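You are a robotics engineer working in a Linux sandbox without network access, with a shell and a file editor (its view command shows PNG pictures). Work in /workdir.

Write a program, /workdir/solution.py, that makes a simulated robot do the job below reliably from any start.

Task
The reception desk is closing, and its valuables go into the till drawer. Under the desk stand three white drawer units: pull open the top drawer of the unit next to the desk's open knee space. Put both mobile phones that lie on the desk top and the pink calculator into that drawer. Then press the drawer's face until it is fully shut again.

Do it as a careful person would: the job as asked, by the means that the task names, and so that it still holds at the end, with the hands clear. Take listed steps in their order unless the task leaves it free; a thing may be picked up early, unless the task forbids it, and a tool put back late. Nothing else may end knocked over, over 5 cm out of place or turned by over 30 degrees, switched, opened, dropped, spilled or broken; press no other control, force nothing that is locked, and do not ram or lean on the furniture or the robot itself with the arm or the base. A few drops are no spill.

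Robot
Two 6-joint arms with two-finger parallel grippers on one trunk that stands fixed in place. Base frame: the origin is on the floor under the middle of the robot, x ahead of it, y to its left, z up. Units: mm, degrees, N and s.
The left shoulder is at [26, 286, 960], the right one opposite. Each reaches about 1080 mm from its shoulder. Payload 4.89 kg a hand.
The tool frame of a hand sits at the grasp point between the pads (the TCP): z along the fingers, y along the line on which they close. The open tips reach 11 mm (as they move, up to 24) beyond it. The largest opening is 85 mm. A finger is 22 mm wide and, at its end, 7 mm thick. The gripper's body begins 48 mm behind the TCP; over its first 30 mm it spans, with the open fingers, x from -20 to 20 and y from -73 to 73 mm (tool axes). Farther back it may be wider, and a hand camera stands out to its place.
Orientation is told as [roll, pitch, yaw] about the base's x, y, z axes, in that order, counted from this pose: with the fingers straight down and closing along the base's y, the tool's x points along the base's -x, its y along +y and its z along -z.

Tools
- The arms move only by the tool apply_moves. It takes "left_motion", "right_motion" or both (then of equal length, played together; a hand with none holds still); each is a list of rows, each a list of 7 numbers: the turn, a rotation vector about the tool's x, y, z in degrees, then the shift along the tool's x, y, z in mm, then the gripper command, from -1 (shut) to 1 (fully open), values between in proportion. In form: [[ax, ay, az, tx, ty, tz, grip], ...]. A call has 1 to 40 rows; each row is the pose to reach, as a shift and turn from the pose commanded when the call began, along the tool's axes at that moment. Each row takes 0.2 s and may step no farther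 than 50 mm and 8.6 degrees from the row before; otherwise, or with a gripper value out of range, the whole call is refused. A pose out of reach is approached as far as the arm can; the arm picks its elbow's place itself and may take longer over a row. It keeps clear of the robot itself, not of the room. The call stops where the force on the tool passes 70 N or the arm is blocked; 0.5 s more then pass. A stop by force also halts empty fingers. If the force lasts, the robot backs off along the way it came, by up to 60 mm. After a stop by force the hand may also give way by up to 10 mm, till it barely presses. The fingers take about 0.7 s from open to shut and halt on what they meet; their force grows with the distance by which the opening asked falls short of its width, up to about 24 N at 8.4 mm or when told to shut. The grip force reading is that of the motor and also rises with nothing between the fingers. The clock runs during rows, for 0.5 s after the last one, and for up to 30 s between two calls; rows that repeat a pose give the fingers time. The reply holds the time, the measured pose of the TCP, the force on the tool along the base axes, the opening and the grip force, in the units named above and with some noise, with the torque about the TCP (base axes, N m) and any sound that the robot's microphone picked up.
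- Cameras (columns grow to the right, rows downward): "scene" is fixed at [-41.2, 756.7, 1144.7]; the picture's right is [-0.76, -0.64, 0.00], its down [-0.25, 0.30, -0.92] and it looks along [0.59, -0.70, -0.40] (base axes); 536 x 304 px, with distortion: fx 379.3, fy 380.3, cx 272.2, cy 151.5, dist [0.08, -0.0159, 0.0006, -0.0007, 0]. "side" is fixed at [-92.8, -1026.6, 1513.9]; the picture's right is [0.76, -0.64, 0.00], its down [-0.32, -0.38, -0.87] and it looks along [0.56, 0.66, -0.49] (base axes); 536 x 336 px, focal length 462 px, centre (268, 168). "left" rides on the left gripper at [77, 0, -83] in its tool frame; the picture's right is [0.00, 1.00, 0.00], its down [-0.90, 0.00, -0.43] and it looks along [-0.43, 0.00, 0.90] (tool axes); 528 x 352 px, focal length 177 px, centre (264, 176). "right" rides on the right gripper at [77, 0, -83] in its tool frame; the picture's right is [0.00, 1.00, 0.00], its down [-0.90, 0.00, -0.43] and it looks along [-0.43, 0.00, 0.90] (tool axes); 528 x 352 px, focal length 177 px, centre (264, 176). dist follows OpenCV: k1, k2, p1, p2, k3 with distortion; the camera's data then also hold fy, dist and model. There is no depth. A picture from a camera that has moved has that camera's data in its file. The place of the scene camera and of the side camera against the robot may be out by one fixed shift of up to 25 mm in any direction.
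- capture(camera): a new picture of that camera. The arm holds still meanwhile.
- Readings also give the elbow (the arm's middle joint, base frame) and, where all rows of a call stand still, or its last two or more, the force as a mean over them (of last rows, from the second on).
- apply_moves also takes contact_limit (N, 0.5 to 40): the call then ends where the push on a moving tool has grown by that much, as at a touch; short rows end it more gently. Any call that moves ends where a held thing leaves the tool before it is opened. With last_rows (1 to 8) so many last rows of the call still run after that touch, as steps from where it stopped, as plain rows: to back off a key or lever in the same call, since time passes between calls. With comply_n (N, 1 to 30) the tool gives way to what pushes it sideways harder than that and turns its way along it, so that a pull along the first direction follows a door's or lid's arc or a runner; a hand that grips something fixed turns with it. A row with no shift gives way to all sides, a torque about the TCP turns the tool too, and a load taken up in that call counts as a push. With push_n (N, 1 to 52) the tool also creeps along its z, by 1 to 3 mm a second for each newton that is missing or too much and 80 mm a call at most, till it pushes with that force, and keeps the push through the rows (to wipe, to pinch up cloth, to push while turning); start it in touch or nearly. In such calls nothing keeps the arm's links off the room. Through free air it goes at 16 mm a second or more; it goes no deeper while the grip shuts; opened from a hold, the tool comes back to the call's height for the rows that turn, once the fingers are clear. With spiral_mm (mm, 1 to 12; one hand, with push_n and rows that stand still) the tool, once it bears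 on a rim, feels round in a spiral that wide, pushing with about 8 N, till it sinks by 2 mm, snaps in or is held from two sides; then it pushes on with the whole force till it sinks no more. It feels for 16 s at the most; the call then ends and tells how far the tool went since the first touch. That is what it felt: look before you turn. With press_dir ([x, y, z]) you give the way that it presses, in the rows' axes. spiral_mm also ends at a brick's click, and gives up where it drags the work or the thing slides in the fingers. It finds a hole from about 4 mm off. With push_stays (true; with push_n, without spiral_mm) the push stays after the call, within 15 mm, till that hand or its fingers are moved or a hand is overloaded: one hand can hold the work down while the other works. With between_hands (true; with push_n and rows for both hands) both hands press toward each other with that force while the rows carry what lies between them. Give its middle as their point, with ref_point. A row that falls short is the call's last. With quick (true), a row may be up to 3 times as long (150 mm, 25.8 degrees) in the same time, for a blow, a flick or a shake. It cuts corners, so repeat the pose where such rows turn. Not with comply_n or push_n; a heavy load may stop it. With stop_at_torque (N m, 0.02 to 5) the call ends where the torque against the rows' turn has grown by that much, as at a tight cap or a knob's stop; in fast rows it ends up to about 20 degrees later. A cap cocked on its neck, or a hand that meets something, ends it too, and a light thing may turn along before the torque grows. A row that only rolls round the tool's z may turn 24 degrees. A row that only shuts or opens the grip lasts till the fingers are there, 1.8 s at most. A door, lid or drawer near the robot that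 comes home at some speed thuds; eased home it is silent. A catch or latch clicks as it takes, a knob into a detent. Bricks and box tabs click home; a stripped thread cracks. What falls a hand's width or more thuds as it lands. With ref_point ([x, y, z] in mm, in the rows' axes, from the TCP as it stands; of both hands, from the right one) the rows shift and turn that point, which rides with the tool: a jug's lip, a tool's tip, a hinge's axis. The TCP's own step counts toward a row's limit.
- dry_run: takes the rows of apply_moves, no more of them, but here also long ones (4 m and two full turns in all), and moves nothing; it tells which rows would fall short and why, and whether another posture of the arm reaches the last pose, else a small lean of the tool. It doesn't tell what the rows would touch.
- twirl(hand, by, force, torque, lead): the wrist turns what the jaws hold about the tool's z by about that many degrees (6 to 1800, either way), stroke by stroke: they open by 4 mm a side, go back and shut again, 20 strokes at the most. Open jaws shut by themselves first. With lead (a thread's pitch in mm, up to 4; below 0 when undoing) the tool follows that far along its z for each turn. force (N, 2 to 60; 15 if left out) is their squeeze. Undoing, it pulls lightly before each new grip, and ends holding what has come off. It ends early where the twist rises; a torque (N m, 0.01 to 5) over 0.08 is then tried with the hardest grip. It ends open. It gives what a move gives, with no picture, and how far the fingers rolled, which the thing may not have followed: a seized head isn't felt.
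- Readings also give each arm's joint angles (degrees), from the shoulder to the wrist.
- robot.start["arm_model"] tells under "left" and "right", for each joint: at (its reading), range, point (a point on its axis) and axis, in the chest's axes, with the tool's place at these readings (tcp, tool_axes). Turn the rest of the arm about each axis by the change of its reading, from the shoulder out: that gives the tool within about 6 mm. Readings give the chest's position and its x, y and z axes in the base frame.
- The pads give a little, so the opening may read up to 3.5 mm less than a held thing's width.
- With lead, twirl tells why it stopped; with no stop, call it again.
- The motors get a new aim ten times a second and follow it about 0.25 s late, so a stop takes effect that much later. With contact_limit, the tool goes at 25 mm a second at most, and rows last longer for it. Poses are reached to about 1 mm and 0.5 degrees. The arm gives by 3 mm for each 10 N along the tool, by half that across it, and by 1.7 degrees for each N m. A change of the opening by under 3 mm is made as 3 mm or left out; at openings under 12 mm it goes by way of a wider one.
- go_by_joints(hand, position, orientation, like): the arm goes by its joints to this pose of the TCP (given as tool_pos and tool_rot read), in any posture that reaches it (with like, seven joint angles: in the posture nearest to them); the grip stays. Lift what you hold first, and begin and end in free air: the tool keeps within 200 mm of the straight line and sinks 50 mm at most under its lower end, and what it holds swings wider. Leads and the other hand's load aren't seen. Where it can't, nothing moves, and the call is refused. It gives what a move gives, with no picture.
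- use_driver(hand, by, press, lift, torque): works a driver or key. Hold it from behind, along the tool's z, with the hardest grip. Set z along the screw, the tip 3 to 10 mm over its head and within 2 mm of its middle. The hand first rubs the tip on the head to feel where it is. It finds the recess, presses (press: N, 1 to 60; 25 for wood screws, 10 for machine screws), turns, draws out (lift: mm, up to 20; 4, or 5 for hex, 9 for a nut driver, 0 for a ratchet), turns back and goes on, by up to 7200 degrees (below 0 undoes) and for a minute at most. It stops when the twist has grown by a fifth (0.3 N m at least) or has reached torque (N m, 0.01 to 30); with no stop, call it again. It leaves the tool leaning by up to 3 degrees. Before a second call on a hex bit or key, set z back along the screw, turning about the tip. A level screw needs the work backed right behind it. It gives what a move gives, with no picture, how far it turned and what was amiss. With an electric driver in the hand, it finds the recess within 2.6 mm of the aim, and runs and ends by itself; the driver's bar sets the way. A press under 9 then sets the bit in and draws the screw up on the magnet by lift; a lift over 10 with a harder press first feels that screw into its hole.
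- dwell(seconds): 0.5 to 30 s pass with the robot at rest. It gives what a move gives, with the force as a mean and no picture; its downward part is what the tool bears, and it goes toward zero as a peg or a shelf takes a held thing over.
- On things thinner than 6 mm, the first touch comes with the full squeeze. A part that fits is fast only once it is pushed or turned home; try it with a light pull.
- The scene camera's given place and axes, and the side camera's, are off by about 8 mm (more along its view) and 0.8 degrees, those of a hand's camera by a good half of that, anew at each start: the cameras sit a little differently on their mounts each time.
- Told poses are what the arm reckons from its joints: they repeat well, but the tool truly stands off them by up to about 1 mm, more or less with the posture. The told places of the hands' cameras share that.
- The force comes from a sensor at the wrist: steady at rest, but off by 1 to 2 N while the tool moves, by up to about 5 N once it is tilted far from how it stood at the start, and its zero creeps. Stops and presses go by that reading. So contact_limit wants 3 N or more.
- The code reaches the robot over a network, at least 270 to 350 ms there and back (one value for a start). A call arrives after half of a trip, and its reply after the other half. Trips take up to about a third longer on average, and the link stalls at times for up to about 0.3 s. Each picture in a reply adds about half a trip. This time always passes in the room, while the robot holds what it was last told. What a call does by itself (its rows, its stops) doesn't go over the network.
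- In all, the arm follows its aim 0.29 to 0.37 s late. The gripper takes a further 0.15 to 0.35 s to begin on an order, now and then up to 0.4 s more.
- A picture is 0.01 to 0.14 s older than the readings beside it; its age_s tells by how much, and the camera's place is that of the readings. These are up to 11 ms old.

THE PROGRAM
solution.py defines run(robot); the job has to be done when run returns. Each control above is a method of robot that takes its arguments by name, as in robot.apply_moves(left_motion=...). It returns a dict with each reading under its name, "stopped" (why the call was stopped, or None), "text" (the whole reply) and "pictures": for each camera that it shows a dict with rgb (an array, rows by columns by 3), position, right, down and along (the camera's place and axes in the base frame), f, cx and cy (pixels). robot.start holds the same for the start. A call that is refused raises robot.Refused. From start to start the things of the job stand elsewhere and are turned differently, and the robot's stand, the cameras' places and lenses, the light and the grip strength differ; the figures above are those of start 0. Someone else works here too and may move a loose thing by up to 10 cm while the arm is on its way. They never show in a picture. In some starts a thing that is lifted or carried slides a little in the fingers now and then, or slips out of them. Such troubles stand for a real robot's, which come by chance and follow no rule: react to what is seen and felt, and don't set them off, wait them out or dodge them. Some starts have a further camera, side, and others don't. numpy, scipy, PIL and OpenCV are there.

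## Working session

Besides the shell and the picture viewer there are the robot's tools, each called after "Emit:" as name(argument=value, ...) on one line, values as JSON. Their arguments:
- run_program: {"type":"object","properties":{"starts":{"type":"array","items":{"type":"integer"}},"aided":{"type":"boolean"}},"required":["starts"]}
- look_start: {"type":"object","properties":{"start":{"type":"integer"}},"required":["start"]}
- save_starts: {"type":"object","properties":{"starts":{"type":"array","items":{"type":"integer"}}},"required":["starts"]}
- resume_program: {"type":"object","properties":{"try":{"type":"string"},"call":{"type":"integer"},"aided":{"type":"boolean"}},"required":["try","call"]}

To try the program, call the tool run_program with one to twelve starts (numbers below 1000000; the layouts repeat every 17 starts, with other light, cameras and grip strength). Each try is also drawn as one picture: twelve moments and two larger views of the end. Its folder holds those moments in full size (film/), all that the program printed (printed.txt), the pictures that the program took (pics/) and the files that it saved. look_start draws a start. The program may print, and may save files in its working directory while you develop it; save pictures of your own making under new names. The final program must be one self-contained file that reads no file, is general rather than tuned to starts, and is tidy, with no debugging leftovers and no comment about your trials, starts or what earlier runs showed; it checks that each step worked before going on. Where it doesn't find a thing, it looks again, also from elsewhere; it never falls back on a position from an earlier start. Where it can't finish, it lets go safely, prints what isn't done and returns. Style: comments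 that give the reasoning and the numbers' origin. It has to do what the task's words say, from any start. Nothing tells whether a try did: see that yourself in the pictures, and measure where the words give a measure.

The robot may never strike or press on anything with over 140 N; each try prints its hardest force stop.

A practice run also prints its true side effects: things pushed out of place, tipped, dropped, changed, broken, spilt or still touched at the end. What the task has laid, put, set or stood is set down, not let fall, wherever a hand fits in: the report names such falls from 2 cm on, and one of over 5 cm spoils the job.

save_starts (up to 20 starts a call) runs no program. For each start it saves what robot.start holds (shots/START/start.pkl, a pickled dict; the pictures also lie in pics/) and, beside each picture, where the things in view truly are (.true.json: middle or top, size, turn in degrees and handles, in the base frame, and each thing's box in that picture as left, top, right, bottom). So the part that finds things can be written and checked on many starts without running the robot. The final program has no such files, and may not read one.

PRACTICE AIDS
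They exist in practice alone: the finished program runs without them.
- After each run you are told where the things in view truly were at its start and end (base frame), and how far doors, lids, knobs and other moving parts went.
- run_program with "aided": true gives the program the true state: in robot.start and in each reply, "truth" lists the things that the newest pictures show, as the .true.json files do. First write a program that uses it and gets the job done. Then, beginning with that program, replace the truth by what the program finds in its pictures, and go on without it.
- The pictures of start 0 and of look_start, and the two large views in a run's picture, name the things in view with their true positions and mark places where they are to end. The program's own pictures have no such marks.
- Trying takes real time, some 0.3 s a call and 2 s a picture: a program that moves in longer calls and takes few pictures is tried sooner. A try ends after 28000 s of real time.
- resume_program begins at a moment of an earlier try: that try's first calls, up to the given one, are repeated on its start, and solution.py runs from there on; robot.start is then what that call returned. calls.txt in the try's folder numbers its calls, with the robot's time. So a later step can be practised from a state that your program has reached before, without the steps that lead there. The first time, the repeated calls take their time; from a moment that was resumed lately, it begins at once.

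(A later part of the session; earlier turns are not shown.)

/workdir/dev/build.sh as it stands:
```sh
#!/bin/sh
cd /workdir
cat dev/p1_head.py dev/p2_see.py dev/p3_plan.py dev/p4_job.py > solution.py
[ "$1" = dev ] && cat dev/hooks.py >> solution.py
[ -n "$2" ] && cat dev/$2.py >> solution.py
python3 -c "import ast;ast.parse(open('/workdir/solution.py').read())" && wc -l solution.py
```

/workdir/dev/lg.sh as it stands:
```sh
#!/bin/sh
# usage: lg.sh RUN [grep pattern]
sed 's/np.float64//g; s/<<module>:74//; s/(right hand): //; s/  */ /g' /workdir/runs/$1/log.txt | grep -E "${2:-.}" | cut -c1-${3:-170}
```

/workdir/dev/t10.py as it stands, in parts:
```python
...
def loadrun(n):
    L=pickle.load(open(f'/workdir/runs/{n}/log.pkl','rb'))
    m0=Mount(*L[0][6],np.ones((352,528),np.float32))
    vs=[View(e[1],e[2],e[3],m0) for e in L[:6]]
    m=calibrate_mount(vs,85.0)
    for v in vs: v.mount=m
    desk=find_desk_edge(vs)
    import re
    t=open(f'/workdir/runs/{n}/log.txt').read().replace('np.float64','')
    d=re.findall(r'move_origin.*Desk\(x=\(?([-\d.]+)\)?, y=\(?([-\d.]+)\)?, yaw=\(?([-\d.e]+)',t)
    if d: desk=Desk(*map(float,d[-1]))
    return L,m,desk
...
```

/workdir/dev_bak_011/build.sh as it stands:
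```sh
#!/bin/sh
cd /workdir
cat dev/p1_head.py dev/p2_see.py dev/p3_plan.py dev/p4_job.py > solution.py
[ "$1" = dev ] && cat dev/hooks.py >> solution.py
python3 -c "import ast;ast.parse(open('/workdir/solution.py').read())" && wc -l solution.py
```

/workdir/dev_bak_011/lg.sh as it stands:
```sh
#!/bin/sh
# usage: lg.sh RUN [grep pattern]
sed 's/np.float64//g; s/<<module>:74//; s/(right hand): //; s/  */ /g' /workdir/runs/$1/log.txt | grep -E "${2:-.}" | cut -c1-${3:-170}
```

Emit:
run_program(starts=[30,31,32,33,36,37,44,45,46], aided=true)

```text
start 30: the program ran to its end; ended at 308 s after 140 calls; force stops 0; side effects: none; picture: runs/015_start30/film.png
truly, at the start (base frame, mm): top supplies pedestal drawer middle [813.0, 230.0, 556.0], slid to 0.0 (shut 0.0, open 325.0); mobile phone middle [1115.0, -346.0, 734.0], turned -82.0 degrees; mobile phone middle [763.0, -299.0, 734.0], turned -82.0 degrees; calculator middle [861.0, -488.0, 738.0], turned -81.0 degrees; desk bell middle [760.0, 250.0, 761.0], turned -90.0 degrees; shaker cup lid middle [660.0, -625.0, 867.0], turned 90.0 degrees; lid middle [991.0, -166.0, 993.0], turned 90.0 degrees
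truly, at the end (base frame, mm): top supplies pedestal drawer middle [813.0, 230.0, 556.0], slid to -0.0 (shut 0.0, open 325.0); mobile phone middle [893.0, 207.0, 542.0], turned 0.0 degrees; mobile phone middle [794.0, 299.0, 542.0], turned 0.0 degrees; calculator middle [795.0, 145.0, 545.0], turned 0.0 degrees; desk bell middle [760.0, 250.0, 761.0], turned -90.0 degrees; notepad middle [960.0, 180.0, 734.0], turned 0.0 degrees
truly, parts that move: top supplies pedestal drawer slides from 0 (shut) to 325 (open) mm: 0 at the start, 0 to 325 on the way, -0 at the end; cash box key turns from 0 (shut) to 90 (open) degrees: -0 at the start, -0 to -0 on the way, -0 at the end; cash box lid turns from 0 (shut) to 105 (open) degrees: -0 at the start, -0 to -0 on the way, -0 at the end; middle supplies pedestal drawer slides from 0 (shut) to 325 (open) mm: 0 at the start, 0 to 0 on the way, 0 at the end
Both phones and the calculator are in the drawer, and it is shut.

start 31: the program ran to its end; ended at 268 s after 115 calls; force stops 0; side effects: none; picture: runs/015_start31/film.png
truly, at the start (base frame, mm): top supplies pedestal drawer middle [763.0, 130.0, 556.0], slid to 0.0 (shut 0.0, open 325.0); mobile phone middle [1076.0, -520.0, 734.0], turned -102.0 degrees; mobile phone middle [696.0, -331.0, 734.0], turned -142.0 degrees; calculator middle [698.0, -603.0, 738.0], turned -81.0 degrees; desk bell middle [710.0, 150.0, 761.0], turned -90.0 degrees; shaker cup lid middle [610.0, -725.0, 867.0], turned 90.0 degrees; shaker cup middle [610.0, -725.0, 798.0], turned 90.0 degrees; notepad middle [910.0, 80.0, 734.0], turned 0.0 degrees; cash box key middle [763.0, 385.0, 760.0], turned to -0.0 degrees (shut 0.0, open 90.0); cash box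 lid middle [847.0, 380.0, 806.0], turned to -0.0 degrees (shut 0.0, open 105.0); drink flask lid middle [888.0, -707.0, 878.0], turned 90.0 degrees; cash box middle [850.0, 380.0, 756.0], turned -90.0 degrees; drink flask middle [888.0, -707.0, 793.0], turned 90.0 degrees
truly, at the end (base frame, mm): top supplies pedestal drawer middle [763.0, 130.0, 556.0], slid to -0.0 (shut 0.0, open 325.0); mobile phone middle [837.0, 108.0, 542.0], turned 180.0 degrees; mobile phone middle [741.0, 197.0, 542.0], turned 180.0 degrees; calculator middle [739.0, 41.0, 545.0], turned 1.0 degrees; desk bell middle [710.0, 150.0, 761.0], turned -90.0 degrees; notepad middle [910.0, 80.0, 734.0], turned 0.0 degrees
truly, parts that move: top supplies pedestal drawer slides from 0 (shut) to 325 (open) mm: 0 at the start, 0 to 325 on the way, -0 at the end; cash box key turns from 0 (shut) to 90 (open) degrees: -0 at the start, -0 to -0 on the way, -0 at the end; cash box lid turns from 0 (shut) to 105 (open) degrees: -0 at the start, -0 to -0 on the way, -0 at the end; middle supplies pedestal drawer slides from 0 (shut) to 325 (open) mm: 0 at the start, 0 to 0 on the way, 0 at the end
Both phones and the calculator are in the drawer, and it is shut.

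start 32: the program ran to its end; ended at 289 s after 130 calls; force stops 0; side effects: none; picture: runs/015_start32/film.png
truly, at the start (base frame, mm): top supplies pedestal drawer middle [813.0, 180.0, 556.0], slid to 0.0 (shut 0.0, open 325.0); mobile phone middle [1034.0, -447.0, 734.0], turned 85.0 degrees; mobile phone middle [748.0, -518.0, 734.0], turned -76.0 degrees; calculator middle [795.0, -329.0, 738.0], turned 154.0 degrees; desk bell middle [760.0, 200.0, 761.0], turned -90.0 degrees; shaker cup lid middle [660.0, -675.0, 867.0], turned 90.0 degrees; shaker cup middle [660.0, -675.0, 798.0], turned 90.0 degrees; drink flask lid middle [938.0, -658.0, 878.0], turned 90.0 degrees; notepad middle [960.0, 130.0, 734.0], turned 0.0 degrees; drink flask middle [938.0, -658.0, 793.0], turned 90.0 degrees; lid middle [991.0, -216.0, 993.0], turned 90.0 degrees; cash box key middle [813.0, 435.0, 760.0], turned to -0.0 degrees (shut 0.0, open 90.0); water bottle middle [991.0, -216.0, 864.0], turned 90.0 degrees; cash box lid middle [897.0, 430.0, 806.0], turned to -0.0 degrees (shut 0.0, open 105.0)
truly, at the end (base frame, mm): top supplies pedestal drawer middle [813.0, 180.0, 556.0], slid to -0.0 (shut 0.0, open 325.0); mobile phone middle [892.0, 158.0, 542.0], turned 0.0 degrees; mobile phone middle [795.0, 259.0, 542.0], turned 0.0 degrees; calculator middle [794.0, 97.0, 545.0], turned -180.0 degrees; desk bell middle [760.0, 200.0, 761.0], turned -90.0 degrees; notepad middle [960.0, 130.0, 734.0], turned 0.0 degrees
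truly, parts that move: top supplies pedestal drawer slides from 0 (shut) to 325 (open) mm: 0 at the start, 0 to 325 on the way, -0 at the end; cash box key turns from 0 (shut) to 90 (open) degrees: -0 at the start, -0 to -0 on the way, -0 at the end; cash box lid turns from 0 (shut) to 105 (open) degrees: -0 at the start, -0 to -0 on the way, -0 at the end; middle supplies pedestal drawer slides from 0 (shut) to 325 (open) mm: 0 at the start, 0 to 0 on the way, 0 at the end
Both phones and the calculator are in the drawer, and it is shut.

start 33: the program ran to its end; ended at 310 s after 139 calls; force stops 0; side effects: none; picture: runs/015_start33/film.png
truly, at the start (base frame, mm): top supplies pedestal drawer middle [813.0, 180.0, 556.0], slid to 0.0 (shut 0.0, open 325.0); mobile phone middle [1009.0, -469.0, 734.0], turned -125.0 degrees; mobile phone middle [772.0, -585.0, 734.0], turned 168.0 degrees; calculator middle [799.0, -329.0, 738.0], turned -79.0 degrees; desk bell middle [760.0, 200.0, 761.0], turned -90.0 degrees; shaker cup lid middle [660.0, -675.0, 867.0], turned 90.0 degrees; shaker cup middle [660.0, -675.0, 798.0], turned 90.0 degrees; cash box key middle [813.0, 435.0, 760.0], turned to -0.0 degrees (shut 0.0, open 90.0)
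truly, at the end (base frame, mm): top supplies pedestal drawer middle [813.0, 180.0, 556.0], slid to -0.0 (shut 0.0, open 325.0); mobile phone middle [888.0, 159.0, 542.0], turned 180.0 degrees; mobile phone middle [791.0, 247.0, 542.0], turned 180.0 degrees; calculator middle [791.0, 93.0, 545.0], turned 0.0 degrees; desk bell middle [760.0, 200.0, 761.0], turned -90.0 degrees; notepad middle [960.0, 130.0, 734.0], turned 0.0 degrees
truly, parts that move: top supplies pedestal drawer slides from 0 (shut) to 325 (open) mm: 0 at the start, 0 to 325 on the way, -0 at the end; cash box key turns from 0 (shut) to 90 (open) degrees: -0 at the start, -0 to -0 on the way, -0 at the end; cash box lid turns from 0 (shut) to 105 (open) degrees: -0 at the start, -0 to -0 on the way, -0 at the end; middle supplies pedestal drawer slides from 0 (shut) to 325 (open) mm: 0 at the start, 0 to 0 on the way, 0 at the end
Both phones and the calculator are in the drawer, and it is shut.

start 36: the program ran to its end; ended at 243 s after 105 calls; force stops 0; side effects: none; picture: runs/015_start36/film.png
truly, at the start (base frame, mm): top supplies pedestal drawer middle [813.0, 230.0, 556.0], slid to 0.0 (shut 0.0, open 325.0); mobile phone middle [883.0, -285.0, 734.0], turned 170.0 degrees; mobile phone middle [734.0, -323.0, 734.0], turned -136.0 degrees; calculator middle [887.0, -484.0, 738.0], turned -10.0 degrees; desk bell middle [760.0, 250.0, 761.0], turned -90.0 degrees; shaker cup lid middle [660.0, -625.0, 867.0], turned 90.0 degrees; shaker cup middle [660.0, -625.0, 798.0], turned 90.0 degrees; drink flask lid middle [938.0, -608.0, 878.0], turned 90.0 degrees; lid middle [991.0, -166.0, 993.0], turned 90.0 degrees; notepad middle [960.0, 180.0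, 734.0], turned 0.0 degrees; water bottle middle [991.0, -166.0, 864.0], turned 90.0 degrees; drink flask middle [938.0, -608.0, 793.0], turned 90.0 degrees; cash box key middle [813.0, 485.0, 760.0], turned to -0.0 degrees (shut 0.0, open 90.0); cash box lid middle [897.0, 480.0, 806.0], turned to -0.0 degrees (shut 0.0, open 105.0)
truly, at the end (base frame, mm): top supplies pedestal drawer middle [813.0, 230.0, 556.0], slid to -0.0 (shut 0.0, open 325.0); mobile phone middle [885.0, 212.0, 542.0], turned -180.0 degrees; mobile phone middle [788.0, 300.0, 542.0], turned -180.0 degrees; calculator middle [787.0, 144.0, 545.0], turned -1.0 degrees; desk bell middle [760.0, 250.0, 761.0], turned -90.0 degrees; notepad middle [960.0, 180.0, 734.0], turned 0.0 degrees
truly, parts that move: top supplies pedestal drawer slides from 0 (shut) to 325 (open) mm: 0 at the start, 0 to 325 on the way, -0 at the end; cash box key turns from 0 (shut) to 90 (open) degrees: -0 at the start, -0 to -0 on the way, -0 at the end; cash box lid turns from 0 (shut) to 105 (open) degrees: -0 at the start, -0 to -0 on the way, -0 at the end; middle supplies pedestal drawer slides from 0 (shut) to 325 (open) mm: 0 at the start, 0 to 0 on the way, 0 at the end
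Both phones and the calculator are in the drawer, and it is shut.

start 37: the program ran to its end; ended at 280 s after 129 calls; force stops 0; side effects: none; picture: runs/015_start37/film.png
truly, at the start (base frame, mm): top supplies pedestal drawer middle [813.0, 180.0, 556.0], slid to 0.0 (shut 0.0, open 325.0); mobile phone middle [1037.0, -458.0, 734.0], turned 64.0 degrees; mobile phone middle [721.0, -507.0, 734.0], turned 152.0 degrees; calculator middle [872.0, -311.0, 738.0], turned -98.0 degrees; desk bell middle [760.0, 200.0, 761.0], turned -90.0 degrees; shaker cup lid middle [660.0, -675.0, 867.0], turned 90.0 degrees; shaker cup middle [660.0, -675.0, 798.0], turned 90.0 degrees; cash box key middle [813.0, 435.0, 760.0], turned to -0.0 degrees (shut 0.0, open 90.0); lid middle [991.0, -216.0, 993.0], turned 90.0 degrees; notepad middle [960.0, 130.0, 734.0], turned 0.0 degrees; cash box lid middle [897.0, 430.0, 806.0], turned to -0.0 degrees (shut 0.0, open 105.0); water bottle middle [991.0, -216.0, 864.0], turned 90.0 degrees; drink flask lid middle [938.0, -658.0, 878.0], turned 90.0 degrees
truly, at the end (base frame, mm): top supplies pedestal drawer middle [813.0, 180.0, 556.0], slid to -0.0 (shut 0.0, open 325.0); mobile phone middle [885.0, 158.0, 542.0], turned 0.0 degrees; mobile phone middle [788.0, 246.0, 542.0], turned -180.0 degrees; calculator middle [788.0, 96.0, 545.0], turned -180.0 degrees; desk bell middle [760.0, 200.0, 761.0], turned -90.0 degrees; notepad middle [960.0, 130.0, 734.0], turned 0.0 degrees
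truly, parts that move: top supplies pedestal drawer slides from 0 (shut) to 325 (open) mm: 0 at the start, 0 to 325 on the way, -0 at the end; cash box key turns from 0 (shut) to 90 (open) degrees: -0 at the start, -0 to -0 on the way, -0 at the end; cash box lid turns from 0 (shut) to 105 (open) degrees: -0 at the start, -0 to -0 on the way, -0 at the end; middle supplies pedestal drawer slides from 0 (shut) to 325 (open) mm: 0 at the start, 0 to 0 on the way, 0 at the end
Both phones and the calculator are in the drawer, and it is shut.

start 44: the program ran to its end; ended at 255 s after 115 calls; force stops 0; side effects: none; picture: runs/015_start44/film.png
truly, at the start (base frame, mm): top supplies pedestal drawer middle [813.0, 230.0, 556.0], slid to 0.0 (shut 0.0, open 325.0); mobile phone middle [839.0, -229.0, 734.0], turned 168.0 degrees; mobile phone middle [718.0, -481.0, 734.0], turned 31.0 degrees; calculator middle [900.0, -484.0, 738.0], turned 107.0 degrees; desk bell middle [760.0, 250.0, 761.0], turned -90.0 degrees; shaker cup lid middle [660.0, -625.0, 867.0], turned 90.0 degrees; shaker cup middle [660.0, -625.0, 798.0], turned 90.0 degrees; notepad middle [960.0, 180.0, 734.0], turned 0.0 degrees; cash box key middle [813.0, 485.0, 760.0], turned to -0.0 degrees (shut 0.0, open 90.0); cash box lid middle [897.0, 480.0, 806.0], turned to -0.0 degrees (shut 0.0, open 105.0); drink flask lid middle [938.0, -608.0, 878.0], turned 90.0 degrees; cash box middle [900.0, 480.0, 756.0], turned -90.0 degrees; drink flask middle [938.0, -608.0, 793.0], turned 90.0 degrees; lid middle [991.0, -166.0, 993.0], turned 90.0 degrees
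truly, at the end (base frame, mm): top supplies pedestal drawer middle [813.0, 230.0, 556.0], slid to -0.0 (shut 0.0, open 325.0); mobile phone middle [892.0, 212.0, 542.0], turned 180.0 degrees; mobile phone middle [795.0, 300.0, 542.0], turned -1.0 degrees; calculator middle [793.0, 150.0, 545.0], turned -179.0 degrees; desk bell middle [760.0, 250.0, 761.0], turned -90.0 degrees; notepad middle [960.0, 180.0, 734.0], turned 0.0 degrees
truly, parts that move: top supplies pedestal drawer slides from 0 (shut) to 325 (open) mm: 0 at the start, 0 to 325 on the way, -0 at the end; cash box key turns from 0 (shut) to 90 (open) degrees: -0 at the start, -0 to -0 on the way, -0 at the end; cash box lid turns from 0 (shut) to 105 (open) degrees: -0 at the start, -0 to -0 on the way, -0 at the end; middle supplies pedestal drawer slides from 0 (shut) to 325 (open) mm: 0 at the start, 0 to 0 on the way, 0 at the end
Both phones and the calculator are in the drawer, and it is shut.

start 45: the program ran to its end; ended at 327 s after 148 calls; force stops 0; side effects: none; picture: runs/015_start45/film.png
truly, at the start (base frame, mm): top supplies pedestal drawer middle [813.0, 230.0, 556.0], slid to 0.0 (shut 0.0, open 325.0); mobile phone middle [978.0, -343.0, 734.0], turned -108.0 degrees; mobile phone middle [762.0, -414.0, 734.0], turned 171.0 degrees; calculator middle [905.0, -474.0, 738.0], turned -70.0 degrees; desk bell middle [760.0, 250.0, 761.0], turned -90.0 degrees; shaker cup lid middle [660.0, -625.0, 867.0], turned 90.0 degrees; shaker cup middle [660.0, -625.0, 798.0], turned 90.0 degrees; notepad middle [960.0, 180.0, 734.0], turned 0.0 degrees; drink flask lid middle [938.0, -608.0, 878.0], turned 90.0 degrees; lid middle [991.0, -166.0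, 993.0], turned 90.0 degrees; drink flask middle [938.0, -608.0, 793.0], turned 90.0 degrees; water bottle middle [991.0, -166.0, 864.0], turned 90.0 degrees; cash box key middle [813.0, 485.0, 760.0], turned to -0.0 degrees (shut 0.0, open 90.0); cash box lid middle [897.0, 480.0, 806.0], turned to -0.0 degrees (shut 0.0, open 105.0); cash box middle [900.0, 480.0, 756.0], turned -90.0 degrees
truly, at the end (base frame, mm): top supplies pedestal drawer middle [813.0, 230.0, 556.0], slid to -0.0 (shut 0.0, open 325.0); mobile phone middle [892.0, 206.0, 542.0], turned 180.0 degrees; mobile phone middle [795.0, 285.0, 542.0], turned 180.0 degrees; calculator middle [795.0, 127.0, 545.0], turned 1.0 degrees; desk bell middle [760.0, 250.0, 761.0], turned -90.0 degrees; notepad middle [960.0, 180.0, 734.0], turned 0.0 degrees
truly, parts that move: top supplies pedestal drawer slides from 0 (shut) to 325 (open) mm: 0 at the start, 0 to 325 on the way, -0 at the end; cash box key turns from 0 (shut) to 90 (open) degrees: -0 at the start, -0 to -0 on the way, -0 at the end; cash box lid turns from 0 (shut) to 105 (open) degrees: -0 at the start, -0 to -0 on the way, -0 at the end; middle supplies pedestal drawer slides from 0 (shut) to 325 (open) mm: 0 at the start, 0 to 0 on the way, 0 at the end
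Both phones and the calculator are in the drawer, and it is shut.

start 46: the program ran to its end; ended at 309 s after 140 calls; force stops 0; side effects: none; picture: runs/015_start46/film.png
truly, at the start (base frame, mm): top supplies pedestal drawer middle [813.0, 130.0, 556.0], slid to 0.0 (shut 0.0, open 325.0); mobile phone middle [1051.0, -550.0, 734.0], turned 85.0 degrees; mobile phone middle [815.0, -378.0, 734.0], turned 116.0 degrees; calculator middle [1029.0, -421.0, 738.0], turned 29.0 degrees; shaker cup lid middle [660.0, -725.0, 867.0], turned 90.0 degrees; desk bell middle [760.0, 150.0, 761.0], turned -90.0 degrees; shaker cup middle [660.0, -725.0, 798.0], turned 90.0 degrees; lid middle [991.0, -265.0, 993.0], turned 90.0 degrees; water bottle middle [991.0, -265.0, 864.0], turned 90.0 degrees; drink flask lid middle [938.0, -707.0, 878.0], turned 90.0 degrees; cash box key middle [813.0, 385.0, 760.0], turned to -0.0 degrees (shut 0.0, open 90.0); drink flask middle [938.0, -707.0, 793.0], turned 90.0 degrees
truly, at the end (base frame, mm): top supplies pedestal drawer middle [813.0, 130.0, 556.0], slid to -0.0 (shut 0.0, open 325.0); mobile phone middle [890.0, 108.0, 542.0], turned 0.0 degrees; mobile phone middle [794.0, 196.0, 542.0], turned 180.0 degrees; calculator middle [792.0, 41.0, 545.0], turned 0.0 degrees; desk bell middle [760.0, 150.0, 761.0], turned -90.0 degrees; notepad middle [960.0, 80.0, 734.0], turned 0.0 degrees
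truly, parts that move: top supplies pedestal drawer slides from 0 (shut) to 325 (open) mm: 0 at the start, 0 to 325 on the way, -0 at the end; cash box key turns from 0 (shut) to 90 (open) degrees: -0 at the start, -0 to -0 on the way, -0 at the end; cash box lid turns from 0 (shut) to 105 (open) degrees: -0 at the start, -0 to -0 on the way, -0 at the end; middle supplies pedestal drawer slides from 0 (shut) to 325 (open) mm: 0 at the start, 0 to 0 on the way, 0 at the end
Both phones and the calculator are in the drawer, and it is shut.
```

View /workdir/runs/015_start30/film.png

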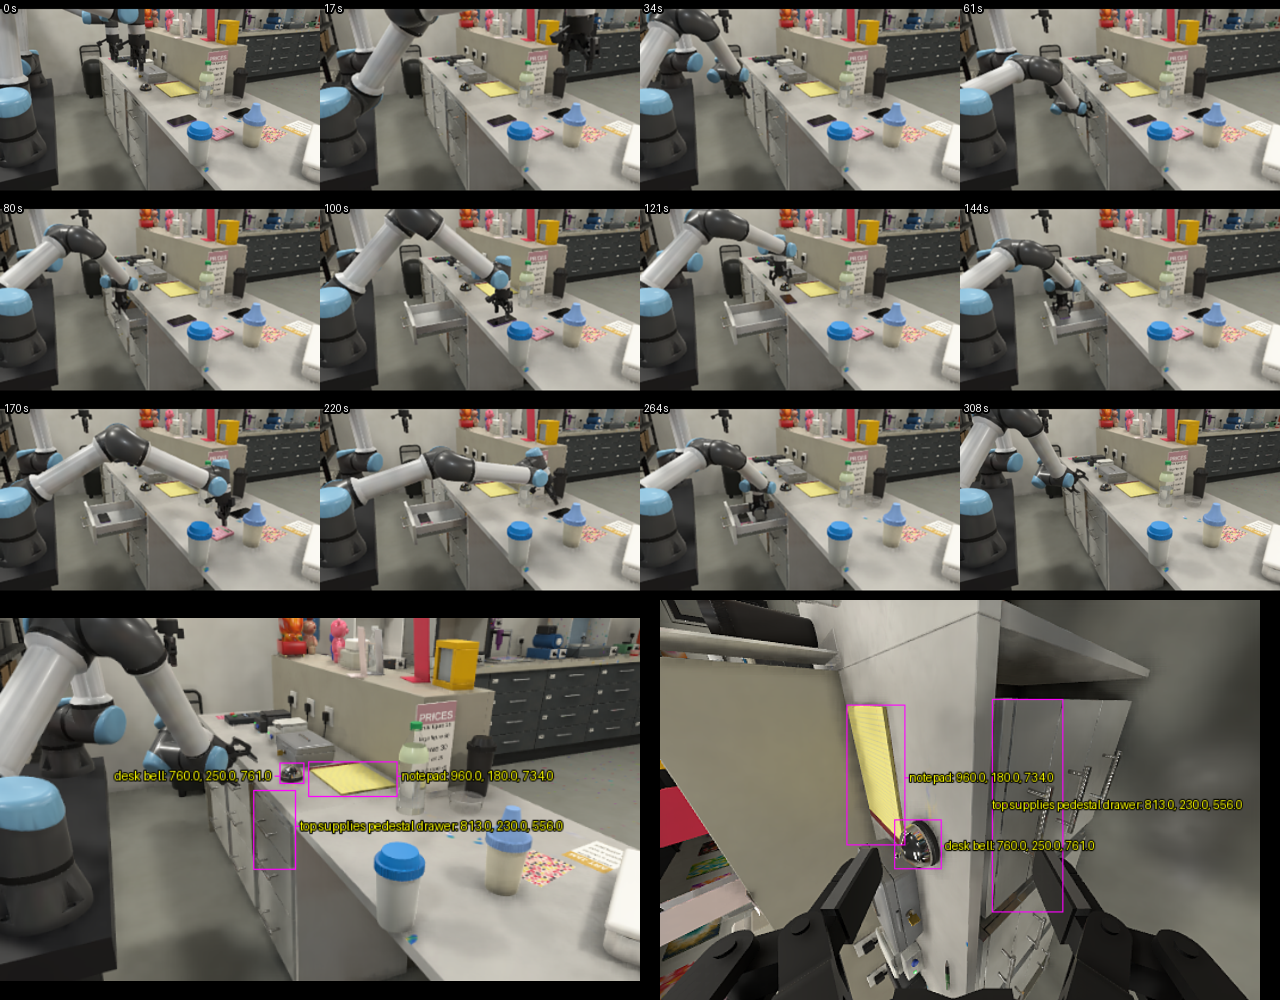

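```bash
cd /workdir; for r in runs/015_*; do b=$(basename $r); echo "== $b"; dev/lg.sh $b 'locate' | sed 's/ locate //' | awk '{printf "%s | ", $0} END {print ""}' | sed 's/(\([0-9]*\)\.[0-9],\(-\?[0-9]*\)\.[0-9],[^)]*)/(\1,\2)/g; s/ err//g' | cut -c1-1100; done
```

```text
== 015_start30
phon(760,-299) al-2.7 ac0.0 y0.3 | phon(761,-299) al-1.2 ac-0.2 y0.3 | phon(761,-299) al-1.8 ac-0.2 y0.3 | phon(707,55) al-1.5 ac0.3 y0.7 | phon(707,55) al-2.1 ac0.3 y0.7 | phon(707,55) al-1.7 ac0.3 y0.7 | phon(707,55) al-1.7 ac0.1 y0.7 | phon(456,296) al2.7 ac-0.7 y0.1 | calc(861,-486) al0.6 ac1.0 y-0.8 | calc(883,-468) al1.2 ac0.4 y-1.5 | calc(881,-469) al-0.5 ac-0.7 y-0.1 | calc(882,-469) al0.3 ac-0.6 y-0.0 | calc(883,-469) al1.5 ac-0.7 y-0.1 | calc(456,145) al-0.0 ac0.7 y0.5 | phon(1111,-345) al-3.0 ac0.8 y0.8 | phon(953,-356) al-2.4 ac1.4 y-0.1 | phon(953,-357) al-2.9 ac0.2 y-0.3 | phon(955,-357) al-1.0 ac-0.2 y-0.2 | phon(953,-357) al-2.1 ac-0.0 y-0.2 | phon(553,204) al2.1 ac-0.4 y-0.3 | 
== 015_start31
phon(696,-331) al1.1 ac0.2 y-0.2 | phon(696,-331) al1.0 ac0.1 y-0.2 | phon(696,-331) al0.5 ac0.3 y-0.2 | phon(409,196) al0.2 ac1.1 y-0.3 | calc(699,-604) al0.9 ac-1.3 y-0.1 | calc(699,-603) al1.8 ac-0.6 y0.0 | calc(700,-603) al2.8 ac-0.5 y-0.2 | calc(406,41) al-0.9 ac0.7 y-0.1 | phon(1076,-520) al0.3 ac-0.8 y-0.5 | phon(956,-475) al1.7 ac-1.4 y-0.5 | phon(955,-475) al0.3 ac-1.3 y-0.4 | phon(955,-475) al0.7 ac-1.3 y-0.5 | phon(955,-475) al1.2 ac-1.2 y-0.4 | phon(504,107) al-0.8 ac0.2 y-0.6 | 
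== 015_start32
phon(746,-518) al-1.4 ac-0.0 y-0.0 | phon(747,-517) al-0.7 ac0.4 y0.1 | phon(747,-518) al-0.6 ac0.2 y0.1 | phon(456,258) al0.4 ac-0.3 y-0.1 | calc(794,-330) al-2.2 ac0.0 y0.1 | calc(793,-331) al-2.3 ac0.1 y0.2 | calc(794,-331) al-2.7 ac-0.3 y0.2 | calc(766,-220) al-2.6 ac-0.6 y0.7 | calc(766,-220) al-2.7 ac-0.7 y0.2 | calc(766,-220) al-2.8 ac-0.4 y0.2 | calc(766,-221) al-3.1 ac-0.3 y0.3 | calc(456,94) al-2.4 ac-0.1 y-0.2 | phon(1033,-445) al-1.1 ac1.2 y0.5 | phon(957,-424) al-0.5 ac0.7 y0.3 | phon(956,-425) al-1.4 ac-0.4 y0.3 | phon(957,-424) al-0.6 ac0.0 y0.2 | phon(957,-424) al-0.4 ac0.1 y0.1 | phon(553,159) al-1.3 ac-0.4 y-0.3 | 
== 015_start33
phon(771,-583) al0.9 ac1.1 y-0.4 | phon(739,-478) al2.0 ac0.8 y0.3 | phon(741,-478) al2.7 ac-0.6 y0.4 | phon(740,-478) al2.3 ac-0.4 y0.5 | phon(740,-479) al2.1 ac-0.4 y0.4 | phon(457,249) al-2.3 ac-1.0 y-0.0 | calc(801,-327) al2.6 ac0.6 y-0.4 | calc(801,-327) al2.7 ac0.7 y-0.2 | calc(801,-327) al2.6 ac1.0 y-0.3 | calc(801,-325) al-3.2 ac-0.5 y-0.2 | calc(801,-326) al3.2 ac0.4 y-0.0 | calc(800,-325) al2.9 ac0.7 y-0.2 | calc(801,-325) al3.4 ac0.4 y-0.2 | calc(456,95) al-2.9 ac-1.2 y-0.0 | phon(1009,-467) al-0.9 ac1.7 y-0.4 | phon(959,-434) al-0.9 ac2.4 y-0.4 | phon(958,-434) al-1.8 ac1.9 y-0.5 | phon(959,-435) al-1.2 ac1.6 y-0.4 | phon(959,-435) al-0.4 ac1.5 y-0.4 | phon(554,160) al-1.7 ac0.1 y-0.3 | 
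== 015_start36
phon(734,-324) al1.2 ac-0.7 y0.3 | phon(734,-323) al0.9 ac0.0 y0.3 | phon(734,-323) al0.7 ac0.2 y0.3 | phon(455,299) al-0.5 ac1.5 y0.2 | calc(888,-481) al3.1 ac-0.8 y0.5 | calc(887,-480) al3.3 ac-0.3 y0.6 | calc(887,-480) al4.0 ac-0.3 y0.3 | calc(456,146) al-2.4 ac0.3 y-1.0 | phon(881,-285) al-1.0 ac1.0 y0.3 | phon(882,-285) al-0.6 ac0.6 y0.4 | phon(882,-285) al-0.3 ac0.4 y0.4 | phon(552,211) al0.8 ac-1.6 y0.4 | 
== 015_start37
phon(722,-505) al1.5 ac-0.4 y0.1 | phon(721,-505) al1.1 ac0.2 y0.1 | phon(721,-506) al0.7 ac0.2 y0.2 | phon(456,247) al-1.2 ac0.2 y0.5 | calc(872,-311) al0.2 ac-0.4 y0.6 | calc(872,-311) al0.9 ac-0.2 y0.3 | calc(873,-311) al1.6 ac-0.3 y0.3 | calc(456,95) al0.1 ac-0.5 y0.3 | phon(1035,-456) al-1.8 ac0.8 y0.4 | phon(957,-454) al-1.7 ac0.2 y0.3 | phon(957,-454) al-2.0 ac-0.3 y0.3 | phon(957,-454) al-1.6 ac-0.5 y0.2 | phon(957,-455) al-1.2 ac-0.6 y0.2 | phon(956,-455) al-1.5 ac-0.3 y0.3 | phon(956,-455) al-1.2 ac-0.4 y0.3 | phon(956,-455) al-1.3 ac-0.4 y0.4 | phon(957,-456) al-0.6 ac-0.4 y0.3 | phon(553,159) al-1.3 ac0.3 y0.2 | 
== 015_start44
phon(717,-481) al0.3 ac-0.5 y1.0 | phon(718,-481) al0.1 ac0.2 y0.9 | phon(718,-481) al0.1 ac0.3 y1.0 | phon(456,300) al-0.1 ac0.1 y1.0 | phon(838,-229) al-0.3 ac0.2 y0.7 | phon(839,-229) al-0.0 ac-0.2 y0.9 | phon(839,-228) al0.3 ac-0.3 y0.9 | phon(552,212) al-0.3 ac-0.1 y0.4 | calc(898,-484) al-1.2 ac-0.1 y1.8 | calc(922,-452) al-0.2 ac-0.4 y1.8 | calc(920,-452) al-1.5 ac0.4 y0.4 | calc(919,-452) al-2.4 ac0.3 y0.4 | calc(919,-452) al-3.0 ac0.0 y0.4 | calc(455,148) al1.5 ac-0.7 y0.4 | 
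== 015_start45
phon(762,-415) al-1.8 ac-0.4 y0.8 | phon(762,-415) al-1.2 ac-0.9 y0.5 | phon(762,-415) al-1.4 ac-0.5 y0.8 | phon(456,283) al1.1 ac0.6 y0.7 | calc(904,-474) al-0.2 ac-0.1 y-0.2 | calc(933,-469) al-0.1 ac0.1 y0.2 | calc(933,-470) al-0.7 ac-0.8 y1.1 | calc(934,-469) al0.4 ac-0.7 y1.1 | calc(935,-469) al0.9 ac-0.6 y1.2 | calc(456,126) al0.5 ac0.8 y0.9 | phon(979,-343) al1.1 ac0.3 y0.4 | phon(977,-344) al-0.4 ac-1.3 y0.3 | phon(954,-324) al-0.2 ac-0.9 y0.4 | phon(953,-324) al-1.2 ac-0.6 y0.4 | phon(954,-324) al-0.9 ac-0.3 y0.4 | phon(955,-324) al0.6 ac-0.2 y0.3 | None | None | phon(567,205) al2.4 ac1.4 y0.7 | phon(568,204) al1.2 ac0.2 y0.6 | phon(567,204) al1.0 ac0.5 y0.7 | phon(567,204) al0.9 ac0.3 y0.7 | phon(553,207) al-1.6 ac-0.7 y0.3 | 
== 015_start46
phon(815,-377) al0.7 ac-0.1 y0.6 | phon(815,-377) al0.5 ac0.2 y0.7 | phon(815,-377) al0.8 ac0.3 y0.7 | phon(781,-312) al1.4 ac0.0 y0.6 | phon(780,-312) al0.8 ac-0.1 y0.8 | phon(780,-312) al0.3 ac-0.1 y0.8 | phon(779,-312) al-0.0 ac0.3 y0.9 | phon(457,196) al0.6 ac-0.9 y0.1 | calc(1028,-420) al-1.0 ac0.2 y-0.8 | calc(950,-418) al-1.1 ac1.3 y-0.4 | calc(949,-417) al-1.9 ac1.0 y0.7 | calc(949,-418) al-2.0 ac0.6 y0.5 | calc(948,-417) al-2.9 ac0.3 y0.6 | calc(456,43) al2.4 ac-0.9 y-0.1 | phon(1051,-549) al0.4 ac0.2 y0.7 | phon(950,-507) al0.8 ac-0.1 y0.7 | phon(949,-507) al-0.2 ac-0.4 y0.9 | phon(949,-507) al-0.3 ac-0.1 y0.8 | phon(950,-506) al0.2 ac0.2 y0.8 | phon(552,108) al-0.0 ac-1.1 y0.1 | 
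```

```bash
cd /workdir; for b in 015_start30 015_start32 015_start33 015_start37 015_start45 015_start46; do echo "== $b"; grep -vE 'PIC|search' runs/$b/log.txt | sed 's/np.float64//g; s/(right hand): //; s/  */ /g' | grep -E -B2 -A1 'left the|leaves|slip|sound|heard|thud|fell' | grep -E '^t' | cut -c1-230 | head -8; done
```

```text
== 015_start30
t108.1 grip:760<fetch:1092 n2 p[ 761.7 -299. 746.7 -0.2 0.4 8.4] F[-0.1, -0.4, -0.7] T[-0.02, -0.06, -0.02] w73.3 
t110.2 bring:1174<carry:1162 n5 p[ 761.7 -299.3 779.6 -0.3 0.4 8.4] F[-0.3, -0.3, -2.0] T[0.04, -0.01, -0.01] w73.3 
t114.5 bring:1174<carry:1162 n29 p[676.5 102. 778.4 0.1 -0.4 89.8] F[-1.1, 0.7, -0.9] T[-0.08, -0.14, 0.0] w22.4 stopped in row 17 the held thing left the tool; the commanded pose is now the measured one
t115.9 grip:760<bring:1176 n2 p[676.7 101.8 778.4 0.1 -0.4 89.8] F[-1.2, 0.4, -0.8] T[-0.04, -0.16, 0.0] w0.0 
t284.1 shut_drawer:998<<module>:74 n11 p[317.8 104.3 630.8 5.9 -0. 90. ] F[0.1, -0.5, 0.4] T[0.08, 0.02, 0.02] w0.0 
t290.8 shut_drawer:999<<module>:74 n29 p[611.3 102.7 613.6 61.8 -0.1 89.9] F[-2.2, 0.7, 0.2] T[0.0, 0.29, 0.09] w0.0 
t296.1 feel_face:945<shut_drawer:1001 n34 {'contact_limit': 12} p[646.8 103.5 613.5 61.9 -0.2 89.7] F[0.2, -0.6, 1.3] T[0.0, 0.22, 0.06] w0.0 stopped in row 22 the force on the tool changed by as much as was asked; the commanded p
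== 015_start32
t147.1 grip:760<fetch:1092 n2 p[ 794.3 -331.8 746.9 0.3 0.1 63.8] F[-0.1, -0.7, 0.1] T[0.08, 0.0, 0.02] w80.0 
t149.2 bring:1174<carry:1162 n5 p[ 794.5 -331.5 779.5 0.3 0.1 63.8] F[0.1, -0.6, -0.9] T[0.08, 0.03, 0.0] w80.0 
t151.7 bring:1174<carry:1162 n26 p[ 743.7 -147.9 779.5 0.1 -0. 77.4] F[-0.1, -0.9, 0.3] T[0.11, -0.02, 0.0] w23.6 stopped in row 7 the held thing left the tool; the commanded pose is now the measured one
t153.0 grip:760<bring:1176 n2 p[ 743.8 -148.1 779.4 0.1 -0.1 77.3] F[-0.1, -0.4, -0.3] T[0.04, -0.01, 0.0] w0.0 
t264.8 shut_drawer:998<<module>:74 n11 p[318.9 52.9 630.2 6.2 -0. 89.9] F[-0.3, -0.9, 0.2] T[0.13, -0.02, 0.03] w0.0 
t271.6 shut_drawer:999<<module>:74 n29 p[611.7 54.1 612.6 61.8 -0.4 90.2] F[-1.0, -4.4, 2.4] T[0.15, 0.42, 0.37] w0.0 
t276.8 feel_face:945<shut_drawer:1001 n34 {'contact_limit': 12} p[647. 54.7 612.6 62.1 0.1 89.9] F[1.0, -3.3, 2.6] T[0.16, 0.37, 0.38] w0.0 stopped in row 22 the force on the tool changed by as much as was asked; the commanded pos
== 015_start33
t172.5 grip:760<fetch:1092 n2 p[ 801.5 -327.3 746.3 -0. -0.3 -169.1] F[0.2, 0.2, 0.6] T[0.0, 0.03, 0.04] w80.1 
t174.4 bring:1174<carry:1162 n5 p[ 801.5 -327.4 780.1 0.1 -0.3 -169.2] F[0.2, -0.2, -0.4] T[0.01, 0.03, -0.02] w65.7 stopped in row 5 the held thing left the tool; the commanded pose is now the measured one
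t175.8 grip:760<bring:1176 n2 p[ 801.5 -327.3 780.3 0.1 -0.3 -169.2] F[0.0, -0.4, -0.4] T[0.04, 0.0, -0.01] w0.0 
t285.8 shut_drawer:998<<module>:74 n11 p[318.5 55.9 630.6 6.2 0.1 90. ] F[0.8, 0.3, 0.2] T[-0.05, 0.11, 0.01] w0.0 
t292.6 shut_drawer:999<<module>:74 n29 p[610.6 55.7 612.3 61.8 0.1 90.2] F[-3.8, -0.6, 0.5] T[0.04, 0.05, 0.08] w0.0 
t297.8 feel_face:945<shut_drawer:1001 n35 {'contact_limit': 12} p[646.6 55.5 612.6 61.7 -0. 90. ] F[-0.6, -0.8, -1.0] T[0.01, -0.05, 0.05] w0.0 stopped in row 22 the force on the tool changed by as much as was asked; the commanded
== 015_start37
t203.0 grip:760<fetch:1092 n2 p[ 957.3 -455.1 747. 0.2 0.4 -25.5] F[0.5, -0.7, 0.2] T[0.12, -0.08, 0.01] w73.2 
t204.9 bring:1174<carry:1162 n5 p[ 957.5 -454.7 780. 0.2 0.4 -25.5] F[-0.8, -0.6, -0.2] T[0.09, -0.1, -0.01] w58.4 stopped in row 5 the held thing left the tool; the commanded pose is now the measured one
t206.2 grip:760<bring:1176 n2 p[ 957.5 -454.7 779.7 0.1 0.4 -25.5] F[0.1, -0.5, -0.3] T[0.07, 0.03, -0.01] w0.0 
t256.2 shut_drawer:998<<module>:74 n11 p[318.9 52.4 631. 6.1 0.1 90.1] F[-0.2, -0.9, 0.4] T[0.14, -0.02, 0.03] w0.0 
t262.9 shut_drawer:999<<module>:74 n29 p[611.3 54.6 611.9 61.8 0.3 90.4] F[-4.2, -3.4, 0.9] T[0.2, -0.02, 0.32] w0.0 
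t268.1 feel_face:945<shut_drawer:1001 n34 {'contact_limit': 12} p[646.8 54.3 612.4 61.8 0.3 90.4] F[-2.2, -3.0, 0.9] T[0.2, 0.0, 0.31] w0.0 stopped in row 22 the force on the tool changed by as much as was asked; the commanded pos
== 015_start45
t238.8 grip:760<fetch:1092 n2 p[ 954.1 -323.6 746.7 -0.2 -0. -17.4] F[0.4, 0.4, 3.5] T[-0.16, 0.07, 0.04] w73.3 
t240.9 bring:1174<carry:1162 n5 p[ 953.9 -324. 779.6 -0.2 -0. -17.5] F[0.6, 0.3, -2.1] T[-0.03, 0.07, -0.02] w73.3 
t246.6 bring:1174<carry:1162 n29 p[553.3 227.8 739.5 -0. 0.1 -89.6] F[0.5, 0.4, 0.6] T[-0.04, 0.06, 0.01] w38.4 stopped in row 24 the held thing left the tool; the commanded pose is now the measured one heard: thud
t248.0 grip:760<bring:1176 n2 p[553.4 227.7 739.4 -0. 0.1 -89.6] F[0.4, 0.4, 0.8] T[-0.03, 0.05, 0.0] w0.0 
t302.7 shut_drawer:998<<module>:74 n11 p[318.9 101.3 630.7 6.1 -0.1 90.2] F[0.8, 0.1, 0.9] T[-0.01, 0.13, 0.0] w0.0 
t309.5 shut_drawer:999<<module>:74 n29 p[611.7 103. 612.9 61.8 0.4 90.2] F[-1.8, 0.9, 2.5] T[0.03, 0.58, -0.07] w0.0 
t314.8 feel_face:945<shut_drawer:1001 n34 {'contact_limit': 12} p[647.1 103.2 612.3 61.8 0.3 90.1] F[1.1, -0.4, 2.3] T[0.07, 0.54, -0.04] w0.0 stopped in row 22 the force on the tool changed by as much as was asked; the commanded 
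== 015_start46
t108.4 grip:760<fetch:1092 n2 p[ 815.3 -377.9 746.8 -0.2 -0.3 26.8] F[-0.6, 0.3, 0.8] T[0.0, -0.12, 0.01] w73.2 
t110.5 bring:1174<carry:1162 n5 p[ 815.1 -377.8 779.8 -0.2 -0.3 26.9] F[0.2, -0.1, -3.0] T[0.01, 0.04, 0.0] w73.2 
t112.8 bring:1174<carry:1162 n26 p[ 753.1 -220.7 780. -0.2 -0.2 47.9] F[-0.3, -0.2, -0.8] T[0.03, -0.05, 0.03] w22.4 stopped in row 6 the held thing left the tool; the commanded pose is now the measured one
t114.1 grip:760<bring:1176 n2 p[ 753. -220.8 779.9 -0.2 -0.2 47.8] F[0.0, 0.6, -0.7] T[-0.08, 0.01, 0.02] w0.0 
t285.8 shut_drawer:998<<module>:74 n11 p[316.8 3.6 631.8 5.7 -0.1 89.8] F[-0.1, 0.3, 0.0] T[-0.04, 0.02, 0.01] w0.0 
t292.5 shut_drawer:999<<module>:74 n29 p[611.4 4.6 613.6 62.1 -0.1 90.1] F[-3.1, 2.9, 1.6] T[-0.3, 0.14, -0.46] w0.0 
t297.6 feel_face:945<shut_drawer:1001 n34 {'contact_limit': 12} p[646.7 4.4 612.2 62.1 -0.1 90.1] F[-1.6, 3.3, 1.4] T[-0.26, 0.11, -0.41] w0.0 stopped in row 22 the force on the tool changed by as much as was asked; the commanded 
```

```bash
cd /workdir; dev/lg.sh 015_start37 '^t' 200 | sed -n '78,104p'
```

```text
t216.1 fetch:1080<stow:1032 n4 p[ 956. -455.8 771.5 0. 0. -24.5] F[-0.3, -0.8, 0.2] T[0.12, -0.06, 0.02] w85.2 
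t218.2 fetch:1080<stow:1032 n2 p[ 957.4 -455.5 771.5 0. 0. -24.5] F[-0.3, -0.5, 0.2] T[0.06, -0.05, 0.01] w85.2 
t220.7 fetch:1081<stow:1032 n8 {'contact_limit': 4.5} p[ 956.6 -455.8 746.7 0. 0. -24.5] F[-0.1, -0.5, 0.5] T[0.06, -0.03, 0.0] w85.2 
t223.7 grip:760<fetch:1092 n2 p[ 956.7 -455.7 747. 0. 0. -24.5] F[-0.9, -0.4, -0.3] T[0.03, -0.15, 0.0] w73.2 
t225.7 bring:1174<carry:1162 n5 p[ 956.5 -455.6 779.6 0. 0. -24.5] F[-0.1, -0.4, -2.6] T[0.08, 0.0, 0.0] w73.2 
t232.8 bring:1174<carry:1162 n31 p[554.3 180. 589.7 -0.2 0.4 -89.9] F[-0.3, -0.8, -1.8] T[0.11, -0.04, 0.01] w72.8 
t234.5 bring:1174<lay_down:1199 n2 p[553.9 159.2 589.9 -0.1 -0.1 -89.9] F[-0.5, -0.3, -1.5] T[0.05, -0.06, 0.0] w72.8 
t238.0 lay_down:1201<carry:1162 n16 {'contact_limit': 6} p[553.6 159.6 557.6 0. -0.3 -89.9] F[-0.7, -1.3, 1.0] T[0.26, -0.02, 0.03] w72.8 stopped in row 13 the force on the tool changed by as much as 
t239.9 grip:760<release:1145 n2 p[553.7 159.6 557.6 0. -0.3 -89.9] F[-0.3, -0.4, -0.2] T[0.07, -0.04, 0.01] w85.2 
t241.4 rise:838<lay_down:1205 n3 p[553.2 159.6 637.2 0.1 -0.2 -89.9] F[-0.1, -0.7, 0.0] T[0.09, -0.02, 0.0] w85.2 
t244.2 rise:838<lay_down:1207 n6 p[553.1 159.6 830. 0.1 -0.2 -89.9] F[-0.1, -0.7, -0.4] T[0.11, -0.02, -0.02] w85.2 
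t250.8 travel:835<shut_drawer:996 n27 p[591.6 28.9 830.1 -0. 0.1 90.1] F[-0.6, -0.2, -0.3] T[0.04, -0.07, -0.01] w85.2 
t253.1 grip:760<shut_drawer:997 n2 p[591.6 29. 830.1 -0. 0.1 90.2] F[-0.5, -0.2, -0.3] T[0.04, -0.06, 0.0] w0.0 
t256.2 shut_drawer:998 n11 p[318.9 52.4 631. 6.1 0.1 90.1] F[-0.2, -0.9, 0.4] T[0.14, -0.02, 0.03] w0.0 
t262.9 shut_drawer:999 n29 p[611.3 54.6 611.9 61.8 0.3 90.4] F[-4.2, -3.4, 0.9] T[0.2, -0.02, 0.32] w0.0 
t268.1 feel_face:945<shut_drawer:1001 n34 {'contact_limit': 12} p[646.8 54.3 612.4 61.8 0.3 90.4] F[-2.2, -3.0, 0.9] T[0.2, 0.0, 0.31] w0.0 stopped in row 22 the force on the tool changed by as much a
t270.0 shut_drawer:1002 n5 p[632.3 54.6 612.3 62.3 0.4 90.4] F[-0.3, -2.9, -0.1] T[0.22, 0.0, 0.32] w0.0 
t272.7 feel_face:945<shut_drawer:1003 n24 {'contact_limit': 4.5} p[647. 54.6 612.3 62.3 0.3 90.3] F[-1.5, -3.5, 0.5] T[0.22, 0.02, 0.38] w0.0 stopped in row 10 the force on the tool changed by as much
t274.9 shut_drawer:1006 n6 p[558.2 54. 619. 49. 0.2 90.1] F[-0.1, -2.1, 0.0] T[0.24, -0.01, 0.2] w0.0 
t277.2 rise:838<shut_drawer:1007 n7 p[559.1 53.8 829.4 48.9 0.2 90.1] F[-0.6, -2.5, -0.1] T[0.27, -0.05, 0.23] w0.0 
t279.4 grip:760<shut_drawer:1008 n2 p[559.2 53.8 829.3 49. 0.2 90.1] F[-0.8, -2.5, -0.1] T[0.27, -0.07, 0.23] w84.8 
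```

```bash
cd /workdir; dev/build.sh dev drop
```

```text
1317 solution.py
```

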